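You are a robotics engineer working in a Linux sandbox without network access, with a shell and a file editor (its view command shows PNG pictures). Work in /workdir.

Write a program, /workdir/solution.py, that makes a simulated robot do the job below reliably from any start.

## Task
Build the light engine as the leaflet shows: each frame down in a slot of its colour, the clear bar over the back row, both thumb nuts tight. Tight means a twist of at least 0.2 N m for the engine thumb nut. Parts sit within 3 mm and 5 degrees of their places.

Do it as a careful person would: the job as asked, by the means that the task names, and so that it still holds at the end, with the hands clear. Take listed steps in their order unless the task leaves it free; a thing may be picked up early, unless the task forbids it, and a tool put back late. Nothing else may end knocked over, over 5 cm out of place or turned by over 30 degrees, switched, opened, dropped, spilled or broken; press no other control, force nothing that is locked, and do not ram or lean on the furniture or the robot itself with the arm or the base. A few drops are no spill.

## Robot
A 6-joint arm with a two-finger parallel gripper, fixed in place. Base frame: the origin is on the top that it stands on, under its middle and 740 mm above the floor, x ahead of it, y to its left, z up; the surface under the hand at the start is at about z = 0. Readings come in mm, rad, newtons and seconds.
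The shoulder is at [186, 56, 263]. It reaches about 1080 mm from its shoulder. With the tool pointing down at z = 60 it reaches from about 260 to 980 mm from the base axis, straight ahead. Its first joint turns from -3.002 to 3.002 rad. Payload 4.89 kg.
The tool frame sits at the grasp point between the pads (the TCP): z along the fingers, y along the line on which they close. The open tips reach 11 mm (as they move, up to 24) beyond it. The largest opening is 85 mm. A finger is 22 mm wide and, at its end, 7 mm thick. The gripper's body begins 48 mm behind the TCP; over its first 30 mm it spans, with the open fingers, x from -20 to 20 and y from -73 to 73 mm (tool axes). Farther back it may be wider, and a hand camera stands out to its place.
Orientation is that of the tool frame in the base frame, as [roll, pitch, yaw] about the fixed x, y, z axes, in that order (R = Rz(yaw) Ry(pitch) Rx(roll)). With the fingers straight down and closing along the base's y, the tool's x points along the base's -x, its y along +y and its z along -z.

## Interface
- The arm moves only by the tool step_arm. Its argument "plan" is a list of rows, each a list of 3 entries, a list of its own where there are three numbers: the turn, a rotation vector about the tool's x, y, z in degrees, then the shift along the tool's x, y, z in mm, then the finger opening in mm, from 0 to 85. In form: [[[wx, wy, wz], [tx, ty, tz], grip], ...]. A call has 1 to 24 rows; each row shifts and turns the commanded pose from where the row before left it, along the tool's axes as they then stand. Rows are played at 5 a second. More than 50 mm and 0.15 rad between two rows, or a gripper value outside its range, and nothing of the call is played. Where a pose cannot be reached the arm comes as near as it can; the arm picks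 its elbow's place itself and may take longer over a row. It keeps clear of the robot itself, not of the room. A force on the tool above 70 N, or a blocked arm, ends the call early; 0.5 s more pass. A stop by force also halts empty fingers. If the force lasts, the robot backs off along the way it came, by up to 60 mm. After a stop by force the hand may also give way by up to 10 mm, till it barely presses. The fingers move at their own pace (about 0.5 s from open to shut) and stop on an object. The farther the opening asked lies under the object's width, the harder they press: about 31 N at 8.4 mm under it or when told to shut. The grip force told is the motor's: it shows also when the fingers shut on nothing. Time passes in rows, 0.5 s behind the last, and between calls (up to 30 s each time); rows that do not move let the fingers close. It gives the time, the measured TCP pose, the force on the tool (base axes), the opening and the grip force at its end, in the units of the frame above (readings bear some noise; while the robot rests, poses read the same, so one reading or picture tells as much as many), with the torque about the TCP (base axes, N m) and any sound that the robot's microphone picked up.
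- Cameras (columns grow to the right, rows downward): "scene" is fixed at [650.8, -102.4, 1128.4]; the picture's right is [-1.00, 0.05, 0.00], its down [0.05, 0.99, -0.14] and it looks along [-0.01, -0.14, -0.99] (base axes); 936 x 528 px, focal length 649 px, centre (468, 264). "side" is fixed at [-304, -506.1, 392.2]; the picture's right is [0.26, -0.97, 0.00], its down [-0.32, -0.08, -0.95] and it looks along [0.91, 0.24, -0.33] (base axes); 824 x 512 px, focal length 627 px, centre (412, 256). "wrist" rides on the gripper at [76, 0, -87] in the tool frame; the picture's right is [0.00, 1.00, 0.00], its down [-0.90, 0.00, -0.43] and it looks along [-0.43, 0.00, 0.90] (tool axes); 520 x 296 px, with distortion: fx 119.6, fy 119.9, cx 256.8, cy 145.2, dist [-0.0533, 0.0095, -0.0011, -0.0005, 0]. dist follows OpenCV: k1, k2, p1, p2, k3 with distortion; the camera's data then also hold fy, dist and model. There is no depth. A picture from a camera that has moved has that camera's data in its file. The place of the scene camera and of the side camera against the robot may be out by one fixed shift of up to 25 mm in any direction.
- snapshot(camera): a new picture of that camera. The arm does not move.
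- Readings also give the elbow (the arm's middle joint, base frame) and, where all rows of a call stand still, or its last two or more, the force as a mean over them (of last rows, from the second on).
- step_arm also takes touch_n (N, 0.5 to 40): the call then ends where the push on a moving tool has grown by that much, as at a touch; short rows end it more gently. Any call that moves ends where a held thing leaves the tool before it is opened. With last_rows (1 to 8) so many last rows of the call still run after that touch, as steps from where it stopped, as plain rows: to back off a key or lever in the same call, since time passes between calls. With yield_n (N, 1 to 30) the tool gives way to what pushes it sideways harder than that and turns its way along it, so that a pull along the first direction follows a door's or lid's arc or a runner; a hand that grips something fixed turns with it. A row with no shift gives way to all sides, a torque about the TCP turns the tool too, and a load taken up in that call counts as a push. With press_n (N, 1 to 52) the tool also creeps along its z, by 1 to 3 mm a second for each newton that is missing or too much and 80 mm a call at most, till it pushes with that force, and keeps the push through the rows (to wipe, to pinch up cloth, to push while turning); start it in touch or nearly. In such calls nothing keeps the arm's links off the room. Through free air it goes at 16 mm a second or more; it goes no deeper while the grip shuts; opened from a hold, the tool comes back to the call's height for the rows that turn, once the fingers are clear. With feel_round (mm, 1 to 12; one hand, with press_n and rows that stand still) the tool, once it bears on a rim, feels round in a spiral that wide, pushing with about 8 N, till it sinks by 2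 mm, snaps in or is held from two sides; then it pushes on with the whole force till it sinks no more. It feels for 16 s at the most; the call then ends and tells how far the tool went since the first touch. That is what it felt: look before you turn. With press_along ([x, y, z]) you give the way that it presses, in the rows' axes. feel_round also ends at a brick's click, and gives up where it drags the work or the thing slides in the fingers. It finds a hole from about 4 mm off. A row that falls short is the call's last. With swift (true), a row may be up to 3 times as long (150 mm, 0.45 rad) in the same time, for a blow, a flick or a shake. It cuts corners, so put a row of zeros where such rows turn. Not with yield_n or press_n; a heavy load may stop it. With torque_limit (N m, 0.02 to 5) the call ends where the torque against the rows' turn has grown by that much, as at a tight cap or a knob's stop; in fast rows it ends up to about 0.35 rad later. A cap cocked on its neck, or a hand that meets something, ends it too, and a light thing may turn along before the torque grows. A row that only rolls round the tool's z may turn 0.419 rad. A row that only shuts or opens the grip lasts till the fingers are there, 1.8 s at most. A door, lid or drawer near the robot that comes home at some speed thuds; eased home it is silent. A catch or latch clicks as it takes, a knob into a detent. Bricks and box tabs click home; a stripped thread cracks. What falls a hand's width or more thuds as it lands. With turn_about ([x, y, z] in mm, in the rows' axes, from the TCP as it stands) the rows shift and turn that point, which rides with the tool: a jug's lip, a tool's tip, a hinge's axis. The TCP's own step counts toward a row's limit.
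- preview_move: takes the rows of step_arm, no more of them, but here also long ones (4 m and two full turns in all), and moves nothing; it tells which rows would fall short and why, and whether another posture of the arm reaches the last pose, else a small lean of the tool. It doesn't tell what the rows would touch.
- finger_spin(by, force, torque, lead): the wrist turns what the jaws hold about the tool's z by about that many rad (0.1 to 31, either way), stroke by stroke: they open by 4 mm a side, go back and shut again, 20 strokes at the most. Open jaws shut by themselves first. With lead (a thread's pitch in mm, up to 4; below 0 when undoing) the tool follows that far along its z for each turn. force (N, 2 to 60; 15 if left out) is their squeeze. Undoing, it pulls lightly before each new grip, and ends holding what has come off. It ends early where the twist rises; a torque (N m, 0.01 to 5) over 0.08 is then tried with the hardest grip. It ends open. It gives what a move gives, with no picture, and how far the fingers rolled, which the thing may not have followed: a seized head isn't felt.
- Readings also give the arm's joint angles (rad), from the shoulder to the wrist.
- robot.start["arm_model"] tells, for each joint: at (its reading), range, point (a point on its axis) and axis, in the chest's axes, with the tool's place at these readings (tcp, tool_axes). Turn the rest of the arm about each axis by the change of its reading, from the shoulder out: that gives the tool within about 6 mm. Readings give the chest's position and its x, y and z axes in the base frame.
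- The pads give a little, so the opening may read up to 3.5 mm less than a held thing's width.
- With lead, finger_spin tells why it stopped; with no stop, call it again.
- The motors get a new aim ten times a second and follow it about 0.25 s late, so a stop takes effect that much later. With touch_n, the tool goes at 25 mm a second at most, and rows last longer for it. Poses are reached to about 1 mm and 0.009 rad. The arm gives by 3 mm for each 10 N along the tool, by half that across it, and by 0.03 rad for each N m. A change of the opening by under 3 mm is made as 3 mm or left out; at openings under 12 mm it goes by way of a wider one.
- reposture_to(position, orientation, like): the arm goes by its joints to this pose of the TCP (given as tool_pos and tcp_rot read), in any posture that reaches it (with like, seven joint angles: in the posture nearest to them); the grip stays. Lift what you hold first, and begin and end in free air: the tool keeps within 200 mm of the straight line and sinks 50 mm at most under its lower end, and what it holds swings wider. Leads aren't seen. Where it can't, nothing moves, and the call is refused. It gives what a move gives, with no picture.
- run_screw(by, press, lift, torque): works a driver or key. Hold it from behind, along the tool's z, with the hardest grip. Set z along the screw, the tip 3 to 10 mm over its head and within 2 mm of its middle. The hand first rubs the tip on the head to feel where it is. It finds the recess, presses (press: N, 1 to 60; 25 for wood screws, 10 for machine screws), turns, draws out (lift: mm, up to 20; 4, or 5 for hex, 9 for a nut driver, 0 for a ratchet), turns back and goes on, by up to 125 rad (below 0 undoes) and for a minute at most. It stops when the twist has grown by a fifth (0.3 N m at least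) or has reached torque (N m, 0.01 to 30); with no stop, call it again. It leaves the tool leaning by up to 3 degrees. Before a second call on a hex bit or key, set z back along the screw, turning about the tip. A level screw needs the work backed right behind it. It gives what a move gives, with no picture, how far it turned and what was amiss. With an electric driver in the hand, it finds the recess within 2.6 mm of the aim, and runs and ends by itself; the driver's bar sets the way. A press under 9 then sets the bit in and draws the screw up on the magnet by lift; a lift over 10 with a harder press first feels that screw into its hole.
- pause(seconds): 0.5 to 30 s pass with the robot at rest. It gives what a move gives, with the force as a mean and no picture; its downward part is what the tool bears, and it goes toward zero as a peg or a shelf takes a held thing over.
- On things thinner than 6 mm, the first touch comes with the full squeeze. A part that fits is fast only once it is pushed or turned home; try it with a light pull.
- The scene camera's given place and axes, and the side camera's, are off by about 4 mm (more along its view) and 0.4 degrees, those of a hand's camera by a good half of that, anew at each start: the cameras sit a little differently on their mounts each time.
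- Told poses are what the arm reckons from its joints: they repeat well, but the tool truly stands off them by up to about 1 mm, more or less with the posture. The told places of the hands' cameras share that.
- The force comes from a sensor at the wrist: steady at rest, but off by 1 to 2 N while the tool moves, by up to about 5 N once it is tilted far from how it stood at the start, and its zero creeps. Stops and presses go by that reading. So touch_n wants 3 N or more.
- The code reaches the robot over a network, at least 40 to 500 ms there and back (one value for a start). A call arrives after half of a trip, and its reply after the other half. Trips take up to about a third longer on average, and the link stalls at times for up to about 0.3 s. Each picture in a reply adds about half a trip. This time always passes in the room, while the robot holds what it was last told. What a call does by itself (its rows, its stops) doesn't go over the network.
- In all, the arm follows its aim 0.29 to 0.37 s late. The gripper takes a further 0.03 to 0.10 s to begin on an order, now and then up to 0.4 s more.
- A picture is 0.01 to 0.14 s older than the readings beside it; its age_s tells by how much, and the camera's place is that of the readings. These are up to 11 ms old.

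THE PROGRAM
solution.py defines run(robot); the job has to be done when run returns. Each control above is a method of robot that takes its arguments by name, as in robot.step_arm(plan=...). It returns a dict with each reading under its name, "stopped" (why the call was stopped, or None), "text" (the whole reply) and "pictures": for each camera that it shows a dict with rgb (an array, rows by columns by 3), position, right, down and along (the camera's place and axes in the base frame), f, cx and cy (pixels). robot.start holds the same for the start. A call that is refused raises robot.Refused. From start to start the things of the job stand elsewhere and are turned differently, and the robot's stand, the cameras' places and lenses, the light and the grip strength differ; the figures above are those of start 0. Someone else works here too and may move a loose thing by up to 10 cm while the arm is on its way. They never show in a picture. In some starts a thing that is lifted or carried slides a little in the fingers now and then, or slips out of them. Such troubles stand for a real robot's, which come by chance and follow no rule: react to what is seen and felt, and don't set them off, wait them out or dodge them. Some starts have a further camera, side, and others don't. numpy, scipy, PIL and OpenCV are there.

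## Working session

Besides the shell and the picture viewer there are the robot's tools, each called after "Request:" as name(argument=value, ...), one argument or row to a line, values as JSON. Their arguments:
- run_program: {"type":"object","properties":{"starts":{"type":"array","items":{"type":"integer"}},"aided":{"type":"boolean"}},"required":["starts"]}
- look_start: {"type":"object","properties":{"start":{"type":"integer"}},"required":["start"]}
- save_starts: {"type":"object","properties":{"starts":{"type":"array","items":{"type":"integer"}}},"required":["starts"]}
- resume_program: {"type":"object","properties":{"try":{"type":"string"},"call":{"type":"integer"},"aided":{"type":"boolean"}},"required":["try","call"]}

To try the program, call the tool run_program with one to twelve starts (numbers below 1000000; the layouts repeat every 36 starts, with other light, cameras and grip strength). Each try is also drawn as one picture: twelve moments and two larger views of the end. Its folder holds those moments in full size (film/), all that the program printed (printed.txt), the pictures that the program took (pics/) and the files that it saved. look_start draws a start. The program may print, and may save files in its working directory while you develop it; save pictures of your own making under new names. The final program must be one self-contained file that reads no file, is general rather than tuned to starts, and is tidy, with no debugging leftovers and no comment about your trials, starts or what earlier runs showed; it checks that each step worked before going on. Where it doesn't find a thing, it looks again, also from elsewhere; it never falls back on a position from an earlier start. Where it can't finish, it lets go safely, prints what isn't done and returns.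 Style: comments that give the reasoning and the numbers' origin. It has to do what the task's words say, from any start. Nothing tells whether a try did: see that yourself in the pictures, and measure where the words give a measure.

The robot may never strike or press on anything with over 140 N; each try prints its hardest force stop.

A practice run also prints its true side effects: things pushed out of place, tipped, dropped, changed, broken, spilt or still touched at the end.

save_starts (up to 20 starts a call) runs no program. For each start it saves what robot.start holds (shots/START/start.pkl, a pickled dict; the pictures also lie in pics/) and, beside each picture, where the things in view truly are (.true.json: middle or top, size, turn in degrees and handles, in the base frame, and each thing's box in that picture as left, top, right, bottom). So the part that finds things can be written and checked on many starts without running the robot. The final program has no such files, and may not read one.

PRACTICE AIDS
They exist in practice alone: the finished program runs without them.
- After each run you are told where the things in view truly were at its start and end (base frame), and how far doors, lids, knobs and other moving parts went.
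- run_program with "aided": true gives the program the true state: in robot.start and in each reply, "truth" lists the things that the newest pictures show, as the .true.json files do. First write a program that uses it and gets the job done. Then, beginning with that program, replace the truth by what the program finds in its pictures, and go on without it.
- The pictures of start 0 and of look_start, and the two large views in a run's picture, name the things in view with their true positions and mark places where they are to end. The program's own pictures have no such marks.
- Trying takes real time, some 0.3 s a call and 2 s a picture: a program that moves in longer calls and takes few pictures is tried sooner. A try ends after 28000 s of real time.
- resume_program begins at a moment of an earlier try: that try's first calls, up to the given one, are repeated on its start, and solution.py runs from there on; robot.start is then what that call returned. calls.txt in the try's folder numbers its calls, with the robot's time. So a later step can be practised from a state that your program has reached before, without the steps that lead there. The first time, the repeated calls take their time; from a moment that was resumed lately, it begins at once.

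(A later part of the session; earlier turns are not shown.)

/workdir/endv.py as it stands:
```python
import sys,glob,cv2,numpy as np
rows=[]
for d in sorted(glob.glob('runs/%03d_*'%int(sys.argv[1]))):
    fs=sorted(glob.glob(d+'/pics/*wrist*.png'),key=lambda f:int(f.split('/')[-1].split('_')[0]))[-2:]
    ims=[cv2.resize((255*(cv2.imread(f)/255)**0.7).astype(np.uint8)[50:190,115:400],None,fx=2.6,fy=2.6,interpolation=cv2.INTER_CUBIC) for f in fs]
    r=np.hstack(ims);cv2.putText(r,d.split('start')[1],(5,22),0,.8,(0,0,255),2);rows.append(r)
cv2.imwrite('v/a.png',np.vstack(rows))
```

View /workdir/runs/046_start213/film.png

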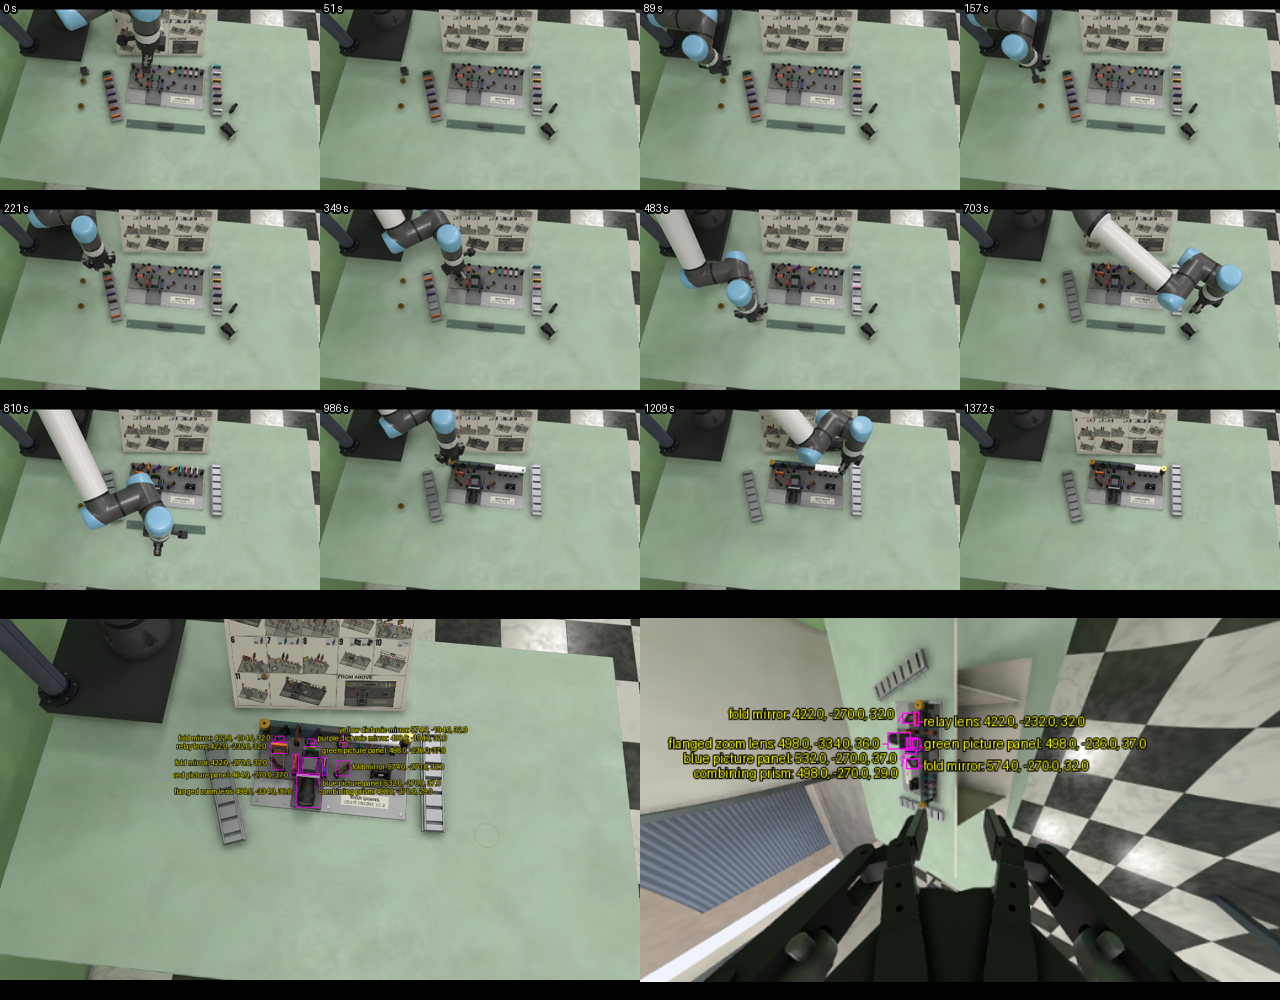

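Request:
run_program(
  starts=[130,148,171,200],
)

```text
start 130: the program ran to its end; ended at 1196 s after 542 calls; force stops 0; side effects: none; picture: runs/047_start130/film.png
truly, at the start (base frame, mm): relay lens middle [375.0, -250.0, 26.0], turned 5.0 degrees; red picture panel middle [372.0, -214.0, 31.0], turned 5.0 degrees; fold mirror middle [369.0, -179.0, 26.0], turned 5.0 degrees; purple dichroic mirror middle [366.0, -143.0, 26.0], turned 5.0 degrees; fold mirror middle [363.0, -107.0, 26.0], turned 5.0 degrees; relay lens middle [361.0, -71.0, 26.0], turned 5.0 degrees; green picture panel middle [358.0, -35.0, 31.0], turned 5.0 degrees; lens array middle [874.0, -276.0, 26.0], turned -5.0 degrees; fold mirror middle [877.0, -240.0, 26.0], turned -5.0 degrees; blue picture panel middle [879.0, -204.0, 31.0], turned -5.0 degrees; polarising plate middle [882.0, -168.0, 26.0], turned -5.0 degrees; yellow dichroic mirror middle [885.0, -132.0, 26.0], turned -5.0 degrees; lens array middle [888.0, -96.0, 26.0], turned -5.0 degrees; condenser lens middle [891.0, -60.0, 26.0], turned -5.0 degrees; combining prism middle [325.0, -388.0, 17.0], turned -123.0 degrees; flanged zoom lens middle [1027.0, -210.0, 24.0], turned -80.0 degrees
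truly, at the end (base frame, mm): relay lens middle [472.0, -132.0, 32.0], turned 0.0 degrees; red picture panel middle [514.0, -170.0, 37.0], turned 90.0 degrees; fold mirror middle [472.0, -170.0, 32.0], turned -45.0 degrees; purple dichroic mirror middle [548.0, -94.0, 32.0], turned 45.0 degrees; fold mirror middle [624.0, -170.0, 32.0], turned 45.0 degrees; relay lens middle [510.0, -94.0, 32.0], turned 90.0 degrees; green picture panel middle [548.0, -136.0, 37.0], turned 0.0 degrees; lens array middle [712.0, -94.0, 32.0], turned 90.0 degrees; fold mirror middle [472.0, -94.0, 32.0], turned 45.0 degrees; blue picture panel middle [582.0, -170.0, 37.0], turned -90.0 degrees; polarising plate middle [686.0, -93.0, 32.0], turned -90.0 degrees; yellow dichroic mirror middle [624.0, -94.0, 32.0], turned 45.0 degrees; lens array middle [738.0, -93.0, 32.0], turned -90.0 degrees; condenser lens middle [660.0, -93.0, 32.0], turned -90.0 degrees; combining prism middle [548.0, -170.0, 29.0], turned -90.0 degrees; flanged zoom lens middle [548.0, -234.0, 36.0], turned 0.0 degrees
Done: every part is in its place and both thumb nuts are tight.

start 148: the program ran to its end; ended at 1098 s after 542 calls; force stops 0; side effects: none; picture: runs/047_start148/film.png
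truly, at the start (base frame, mm): relay lens middle [369.0, -363.0, 26.0], turned 0.0 degrees; red picture panel middle [369.0, -327.0, 31.0], turned 0.0 degrees; fold mirror middle [369.0, -291.0, 26.0], turned 0.0 degrees; purple dichroic mirror middle [369.0, -255.0, 26.0], turned 0.0 degrees; fold mirror middle [369.0, -219.0, 26.0], turned 0.0 degrees; relay lens middle [369.0, -183.0, 26.0], turned 0.0 degrees; green picture panel middle [368.0, -147.0, 31.0], turned 0.0 degrees; lens array middle [839.0, -324.0, 26.0], turned -6.0 degrees; fold mirror middle [843.0, -289.0, 26.0], turned -6.0 degrees; blue picture panel middle [846.0, -253.0, 31.0], turned -6.0 degrees; polarising plate middle [850.0, -217.0, 26.0], turned -6.0 degrees; yellow dichroic mirror middle [854.0, -181.0, 26.0], turned -6.0 degrees; lens array middle [857.0, -145.0, 26.0], turned -6.0 degrees; condenser lens middle [861.0, -110.0, 26.0], turned -6.0 degrees; combining prism middle [549.0, -359.0, 17.0], turned -109.0 degrees; flanged zoom lens middle [970.0, -372.0, 24.0], turned 113.0 degrees
truly, at the end (base frame, mm): relay lens middle [472.0, -181.0, 32.0], turned 0.0 degrees; red picture panel middle [514.0, -219.0, 37.0], turned 90.0 degrees; fold mirror middle [472.0, -220.0, 32.0], turned -46.0 degrees; purple dichroic mirror middle [547.0, -143.0, 32.0], turned 45.0 degrees; fold mirror middle [624.0, -219.0, 32.0], turned 45.0 degrees; relay lens middle [509.0, -143.0, 32.0], turned 90.0 degrees; green picture panel middle [548.0, -186.0, 37.0], turned 0.0 degrees; lens array middle [711.0, -143.0, 32.0], turned 90.0 degrees; fold mirror middle [472.0, -144.0, 32.0], turned 45.0 degrees; blue picture panel middle [581.0, -220.0, 37.0], turned -90.0 degrees; polarising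 plate middle [686.0, -143.0, 32.0], turned -90.0 degrees; yellow dichroic mirror middle [624.0, -143.0, 32.0], turned 45.0 degrees; lens array middle [738.0, -143.0, 32.0], turned -90.0 degrees; condenser lens middle [659.0, -143.0, 32.0], turned -90.0 degrees; combining prism middle [548.0, -220.0, 29.0], turned -90.0 degrees; flanged zoom lens middle [548.0, -284.0, 36.0], turned 1.0 degrees
Done: every part is in its place and both thumb nuts are tight.

start 171: the program ran to its end; ended at 1055 s after 544 calls; force stops 0; side effects: none; picture: runs/047_start171/film.png
truly, at the start (base frame, mm): relay lens middle [319.0, -363.0, 26.0], turned -10.0 degrees; red picture panel middle [326.0, -327.0, 31.0], turned -10.0 degrees; fold mirror middle [332.0, -292.0, 26.0], turned -10.0 degrees; purple dichroic mirror middle [339.0, -256.0, 26.0], turned -10.0 degrees; fold mirror middle [345.0, -221.0, 26.0], turned -10.0 degrees; relay lens middle [351.0, -186.0, 26.0], turned -10.0 degrees; green picture panel middle [358.0, -150.0, 31.0], turned -10.0 degrees; lens array middle [829.0, -228.0, 26.0], turned -3.0 degrees; fold mirror middle [831.0, -192.0, 26.0], turned -3.0 degrees; blue picture panel middle [833.0, -156.0, 31.0], turned -3.0 degrees; polarising plate middle [835.0, -120.0, 26.0], turned -3.0 degrees; yellow dichroic mirror middle [837.0, -84.0, 26.0], turned -3.0 degrees; lens array middle [839.0, -49.0, 26.0], turned -3.0 degrees; condenser lens middle [841.0, -13.0, 26.0], turned -3.0 degrees; combining prism middle [504.0, -267.0, 17.0], turned 98.0 degrees; flanged zoom lens middle [973.0, -128.0, 24.0], turned 80.0 degrees
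truly, at the end (base frame, mm): relay lens middle [510.0, -44.0, 32.0], turned 90.0 degrees; red picture panel middle [514.0, -120.0, 37.0], turned 90.0 degrees; fold mirror middle [624.0, -120.0, 32.0], turned 45.0 degrees; purple dichroic mirror middle [548.0, -44.0, 32.0], turned 45.0 degrees; fold mirror middle [472.0, -120.0, 32.0], turned -45.0 degrees; relay lens middle [472.0, -82.0, 32.0], turned 0.0 degrees; green picture panel middle [548.0, -86.0, 37.0], turned 0.0 degrees; lens array middle [712.0, -44.0, 32.0], turned 91.0 degrees; fold mirror middle [472.0, -44.0, 32.0], turned 45.0 degrees; blue picture panel middle [582.0, -120.0, 37.0], turned -90.0 degrees; polarising plate middle [686.0, -44.0, 32.0], turned -90.0 degrees; yellow dichroic mirror middle [624.0, -44.0, 32.0], turned 45.0 degrees; lens array middle [738.0, -44.0, 32.0], turned -90.0 degrees; condenser lens middle [660.0, -44.0, 32.0], turned -90.0 degrees; combining prism middle [548.0, -120.0, 29.0], turned 90.0 degrees; flanged zoom lens middle [549.0, -184.0, 36.0], turned 0.0 degrees
Done: every part is in its place and both thumb nuts are tight.

start 200: the program ran to its end; ended at 1239 s after 625 calls; force stops 0; side effects: none; picture: runs/047_start200/film.png
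truly, at the start (base frame, mm): relay lens middle [894.0, -258.0, 26.0], turned 164.0 degrees; red picture panel middle [884.0, -293.0, 31.0], turned 164.0 degrees; fold mirror middle [874.0, -327.0, 26.0], turned 164.0 degrees; purple dichroic mirror middle [864.0, -362.0, 26.0], turned 164.0 degrees; fold mirror middle [854.0, -396.0, 26.0], turned 164.0 degrees; relay lens middle [844.0, -431.0, 26.0], turned 164.0 degrees; green picture panel middle [834.0, -466.0, 31.0], turned 164.0 degrees; lens array middle [338.0, -256.0, 26.0], turned 179.0 degrees; fold mirror middle [338.0, -292.0, 26.0], turned 179.0 degrees; blue picture panel middle [337.0, -328.0, 31.0], turned 179.0 degrees; polarising plate middle [337.0, -364.0, 26.0], turned 179.0 degrees; yellow dichroic mirror middle [336.0, -400.0, 26.0], turned 179.0 degrees; lens array middle [336.0, -436.0, 26.0], turned 179.0 degrees; condenser lens middle [335.0, -472.0, 26.0], turned 179.0 degrees; combining prism middle [739.0, -202.0, 17.0], turned 49.0 degrees; flanged zoom lens middle [214.0, -479.0, 24.0], turned -77.0 degrees
truly, at the end (base frame, mm): relay lens middle [690.0, -456.0, 32.0], turned 90.0 degrees; red picture panel middle [686.0, -380.0, 37.0], turned 90.0 degrees; fold mirror middle [576.0, -380.0, 32.0], turned -135.0 degrees; purple dichroic mirror middle [652.0, -456.0, 32.0], turned -135.0 degrees; fold mirror middle [728.0, -380.0, 32.0], turned 136.0 degrees; relay lens middle [728.0, -418.0, 32.0], turned 180.0 degrees; green picture panel middle [652.0, -414.0, 37.0], turned -179.0 degrees; lens array middle [462.0, -456.0, 32.0], turned -90.0 degrees; fold mirror middle [728.0, -456.0, 32.0], turned -135.0 degrees; blue picture panel middle [618.0, -380.0, 37.0],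 turned -90.0 degrees; polarising plate middle [514.0, -456.0, 32.0], turned -90.0 degrees; yellow dichroic mirror middle [576.0, -456.0, 32.0], turned -135.0 degrees; lens array middle [488.0, -456.0, 32.0], turned -90.0 degrees; condenser lens middle [540.0, -456.0, 32.0], turned -90.0 degrees; combining prism middle [652.0, -380.0, 29.0], turned 0.0 degrees; flanged zoom lens middle [652.0, -316.0, 36.0], turned 180.0 degrees
Done: every part is in its place and both thumb nuts are tight.
```

```bash
cd /workdir && export OMP_NUM_THREADS=1 OPENBLAS_NUM_THREADS=1 && timeout 40 python3 lmove.py runs/047_* ; python3 endv.py 46 && cp v/a.png v/e46.png && python3 endv.py 47 && python3 -c "
import cv2,numpy as np
a=np.vstack([cv2.imread('v/e46.png'),cv2.imread('v/a.png')]);cv2.imwrite('v/e4647.png',cv2.resize(a,None,fx=.75,fy=.75,interpolation=cv2.INTER_AREA))"; cmp solution.py old/final_d.py
```

```text
047_start130 ('(674.9 39.8 -0.0 y-10.5 u0.0)', ['0mm(-0,-0,0.0° n268/348)'])
047_start148 ('(624.1 -50.8 -0.0 y8.1 u0.0)', ['0mm(-0,-0,0.0° n196/237)'])
047_start171 ('(648.8 46.4 -0.0 y1.0 u0.0)', ['0mm(-0,-0,0.0° n344/476)'])
047_start200 ('(626.5 -530.2 -0.0 y-176.6 u0.0)', ['0mm(0,-0,-0.0° n301/357)'])
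```

Request:
run_program(
  starts=[249,83,155],
)

```text
start 249: the simulator could not run this start; take another

start 83: the program ran to its end; ended at 1621 s after 812 calls; force stops 0; side effects: none; picture: runs/048_start83/film.png
truly, at the start (base frame, mm): relay lens middle [891.0, -233.0, 26.0], turned 171.0 degrees; red picture panel middle [885.0, -269.0, 31.0], turned 171.0 degrees; fold mirror middle [880.0, -305.0, 26.0], turned 171.0 degrees; purple dichroic mirror middle [875.0, -340.0, 26.0], turned 171.0 degrees; fold mirror middle [869.0, -376.0, 26.0], turned 171.0 degrees; relay lens middle [864.0, -411.0, 26.0], turned 171.0 degrees; green picture panel middle [859.0, -447.0, 31.0], turned 171.0 degrees; lens array middle [359.0, -250.0, 26.0], turned -178.0 degrees; fold mirror middle [360.0, -286.0, 26.0], turned -178.0 degrees; blue picture panel middle [362.0, -322.0, 31.0], turned -178.0 degrees; polarising plate middle [363.0, -358.0, 26.0], turned -178.0 degrees; yellow dichroic mirror middle [365.0, -394.0, 26.0], turned -178.0 degrees; lens array middle [366.0, -430.0, 26.0], turned -178.0 degrees; condenser lens middle [368.0, -466.0, 26.0], turned -178.0 degrees; combining prism middle [1000.0, -209.0, 17.0], turned -148.0 degrees; flanged zoom lens middle [318.0, -155.0, 24.0], turned 13.0 degrees
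truly, at the end (base frame, mm): relay lens middle [728.0, -418.0, 32.0], turned -180.0 degrees; red picture panel middle [686.0, -380.0, 37.0], turned 90.0 degrees; fold mirror middle [728.0, -380.0, 32.0], turned 135.0 degrees; purple dichroic mirror middle [652.0, -456.0, 32.0], turned -136.0 degrees; fold mirror middle [576.0, -380.0, 32.0], turned -135.0 degrees; relay lens middle [690.0, -456.0, 32.0], turned 90.0 degrees; green picture panel middle [652.0, -414.0, 37.0], turned -1.0 degrees; lens array middle [462.0, -456.0, 32.0], turned -90.0 degrees; fold mirror middle [728.0, -456.0, 32.0], turned -136.0 degrees; blue picture panel middle [618.0, -380.0, 37.0], turned -90.0 degrees; polarising plate middle [514.0, -456.0, 32.0], turned -90.0 degrees; yellow dichroic mirror middle [576.0, -456.0, 32.0], turned -135.0 degrees; lens array middle [488.0, -456.0, 32.0], turned -90.0 degrees; condenser lens middle [540.0, -456.0, 32.0], turned -90.0 degrees; combining prism middle [652.0, -380.0, 29.0], turned -180.0 degrees; flanged zoom lens middle [652.0, -316.0, 36.0], turned -180.0 degrees
The pink part has slipped from the fingers and is sought.
Done: every part is in its place and both thumb nuts are tight.

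start 155: the program ran to its end; ended at 1044 s after 535 calls; force stops 0; side effects: none; picture: runs/048_start155/film.png
truly, at the start (base frame, mm): relay lens middle [891.0, -233.0, 26.0], turned 171.0 degrees; red picture panel middle [885.0, -269.0, 31.0], turned 171.0 degrees; fold mirror middle [880.0, -305.0, 26.0], turned 171.0 degrees; purple dichroic mirror middle [875.0, -340.0, 26.0], turned 171.0 degrees; fold mirror middle [869.0, -376.0, 26.0], turned 171.0 degrees; relay lens middle [864.0, -411.0, 26.0], turned 171.0 degrees; green picture panel middle [859.0, -447.0, 31.0], turned 171.0 degrees; lens array middle [359.0, -250.0, 26.0], turned -178.0 degrees; fold mirror middle [360.0, -286.0, 26.0], turned -178.0 degrees; blue picture panel middle [362.0, -322.0, 31.0], turned -178.0 degrees; polarising plate middle [363.0, -358.0, 26.0], turned -178.0 degrees; yellow dichroic mirror middle [365.0, -394.0, 26.0], turned -178.0 degrees; lens array middle [366.0, -430.0, 26.0], turned -178.0 degrees; condenser lens middle [368.0, -466.0, 26.0], turned -178.0 degrees; combining prism middle [1000.0, -209.0, 17.0], turned -148.0 degrees; flanged zoom lens middle [318.0, -155.0, 24.0], turned 13.0 degrees
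truly, at the end (base frame, mm): relay lens middle [728.0, -418.0, 32.0], turned 180.0 degrees; red picture panel middle [686.0, -380.0, 37.0], turned 90.0 degrees; fold mirror middle [728.0, -380.0, 32.0], turned 134.0 degrees; purple dichroic mirror middle [652.0, -456.0, 32.0], turned -135.0 degrees; fold mirror middle [576.0, -380.0, 32.0], turned -135.0 degrees; relay lens middle [690.0, -456.0, 32.0], turned 90.0 degrees; green picture panel middle [652.0, -414.0, 37.0], turned -179.0 degrees; lens array middle [462.0, -456.0, 32.0], turned -90.0 degrees; fold mirror middle [728.0, -456.0, 32.0], turned -135.0 degrees; blue picture panel middle [618.0, -380.0, 37.0], turned -90.0 degrees; polarising plate middle [514.0, -456.0, 32.0], turned -90.0 degrees; yellow dichroic mirror middle [576.0, -456.0, 32.0], turned -135.0 degrees; lens array middle [488.0, -456.0, 32.0], turned -90.0 degrees; condenser lens middle [540.0, -456.0, 32.0], turned -90.0 degrees; combining prism middle [652.0, -380.0, 29.0], turned 180.0 degrees; flanged zoom lens middle [652.0, -316.0, 36.0], turned -180.0 degrees
Done: every part is in its place and both thumb nuts are tight.
```

View /workdir/v/e4647.png

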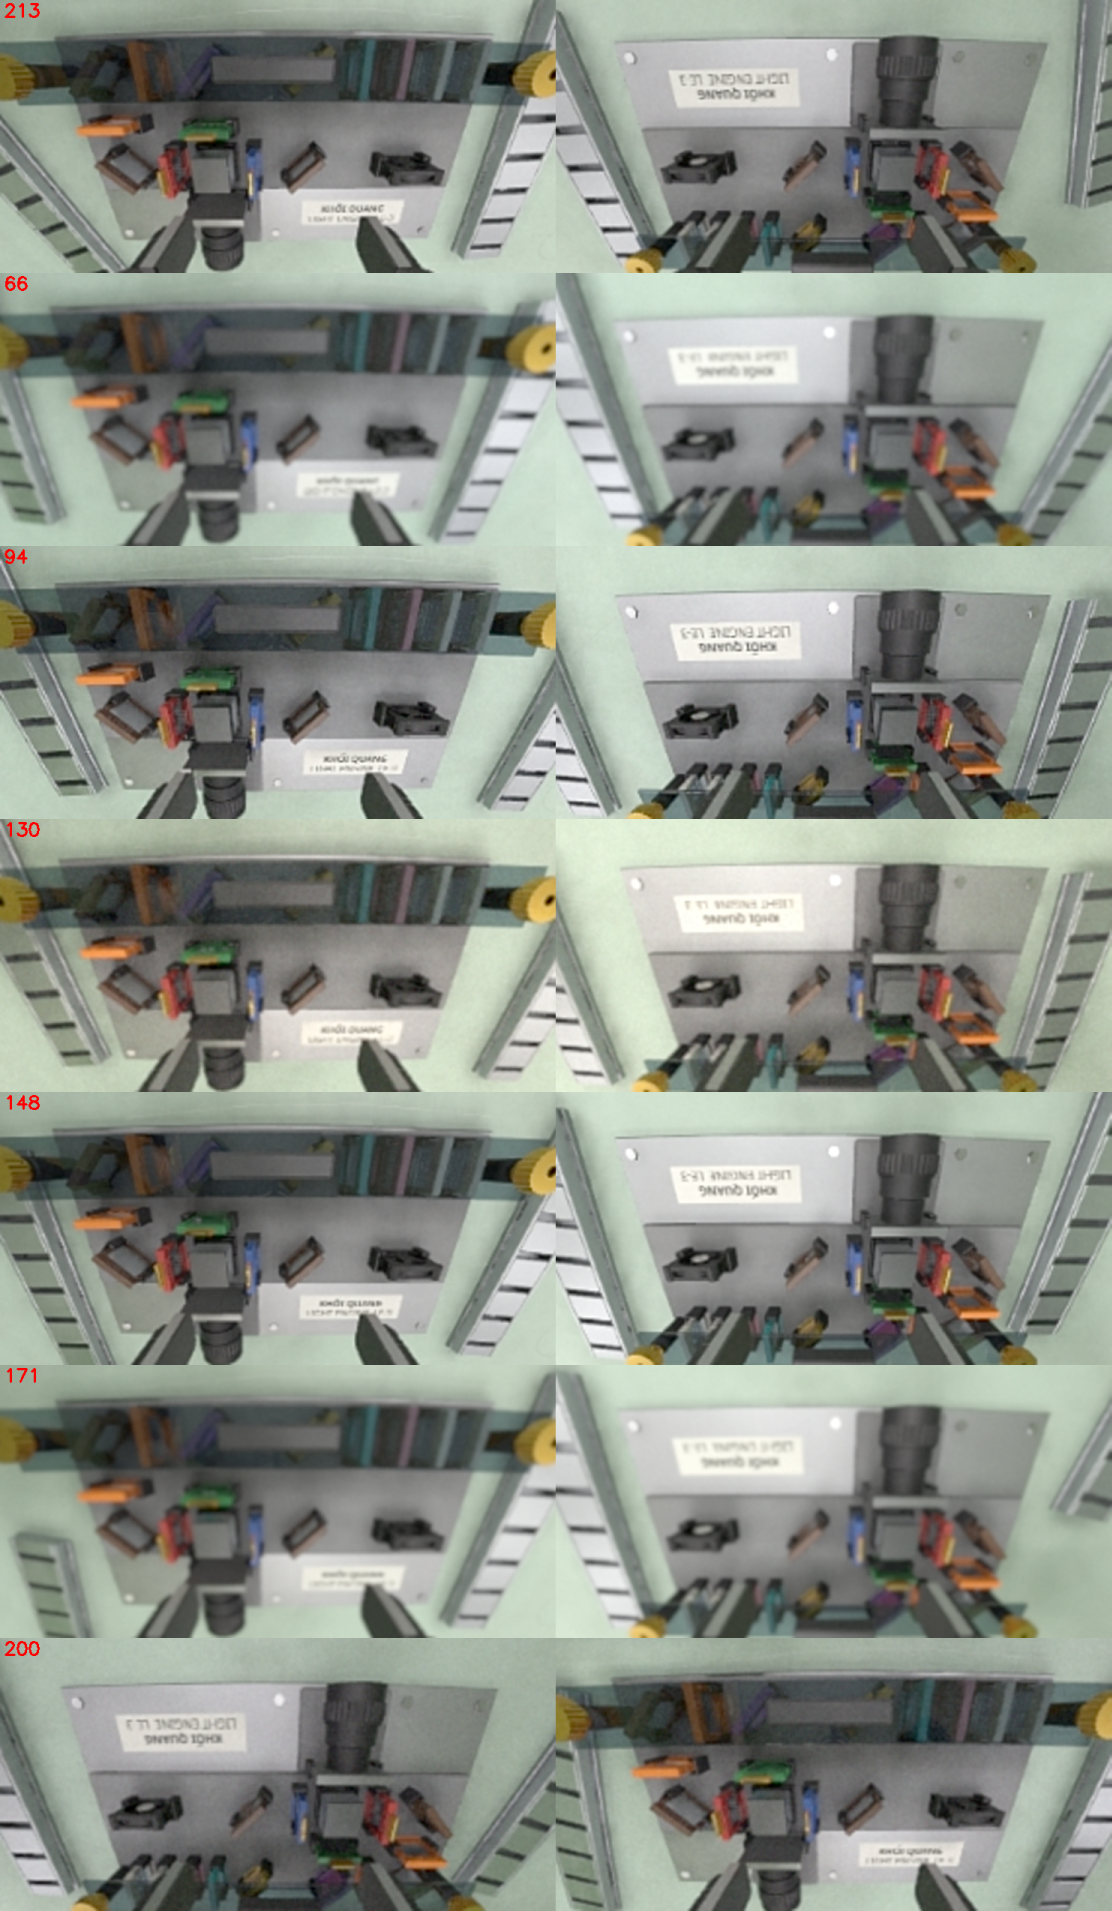

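```bash
cd /workdir && cmp solution.py old/final_d.py && echo same && ls -d runs/048_*
```

```text
same
runs/048_start155
runs/048_start83
```

```bash
cd /workdir && export OMP_NUM_THREADS=1 OPENBLAS_NUM_THREADS=1 && timeout 25 python3 lmove.py runs/048_* ; timeout 15 python3 endv.py 48; grep -c slipped runs/04[678]_*/printed.txt
```

```text
048_start155 ('(611.7 -524.9 -0.0 y-177.9 u0.0)', ['0mm(0,0,-0.0° n262/315)'])
048_start83 ('(599.2 -529.8 -0.0 y-176.9 u0.0)', ['0mm(0,-0,0.0° n315/364)'])
runs/046_start213/printed.txt:1
runs/046_start66/printed.txt:0
runs/046_start94/printed.txt:2
runs/047_start130/printed.txt:0
runs/047_start148/printed.txt:0
runs/047_start171/printed.txt:0
runs/047_start200/printed.txt:0
runs/048_start155/printed.txt:0
runs/048_start83/printed.txt:1
```

View /workdir/v/a.png

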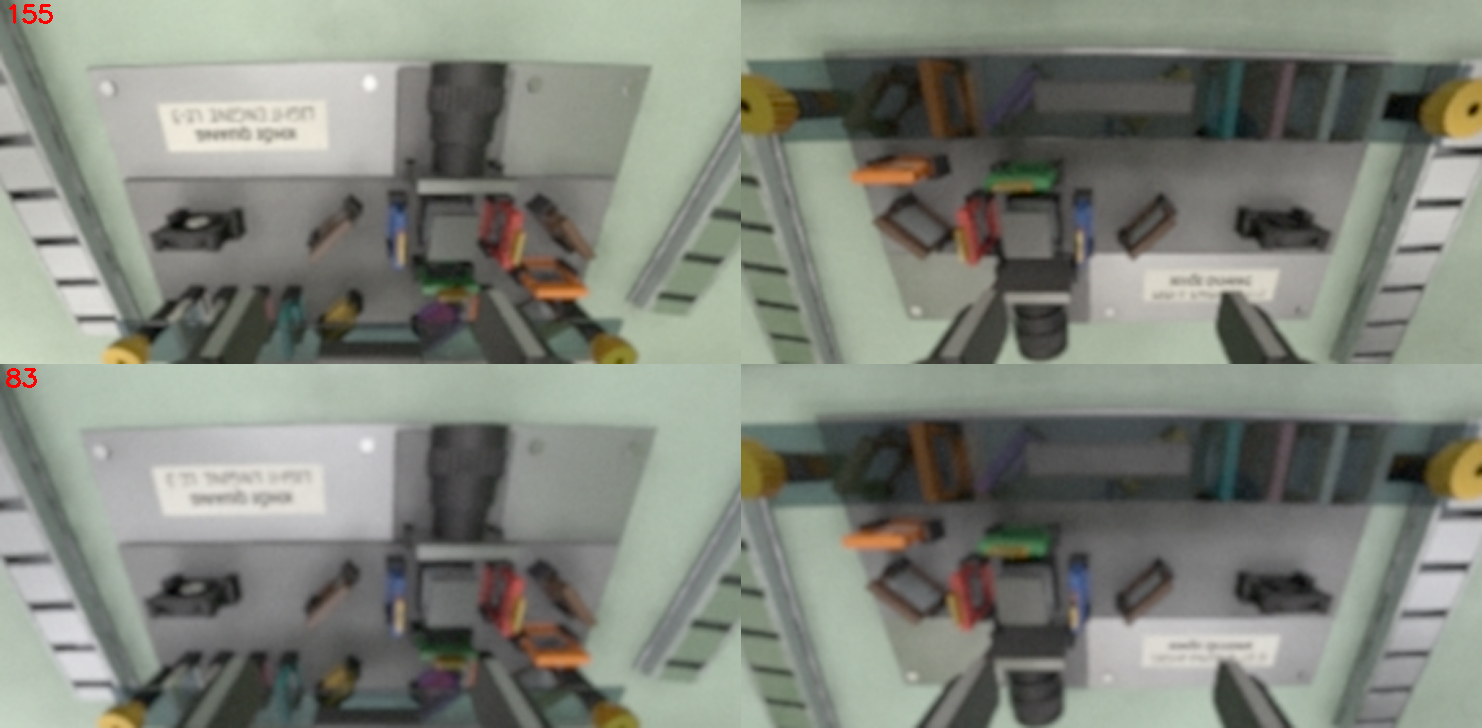

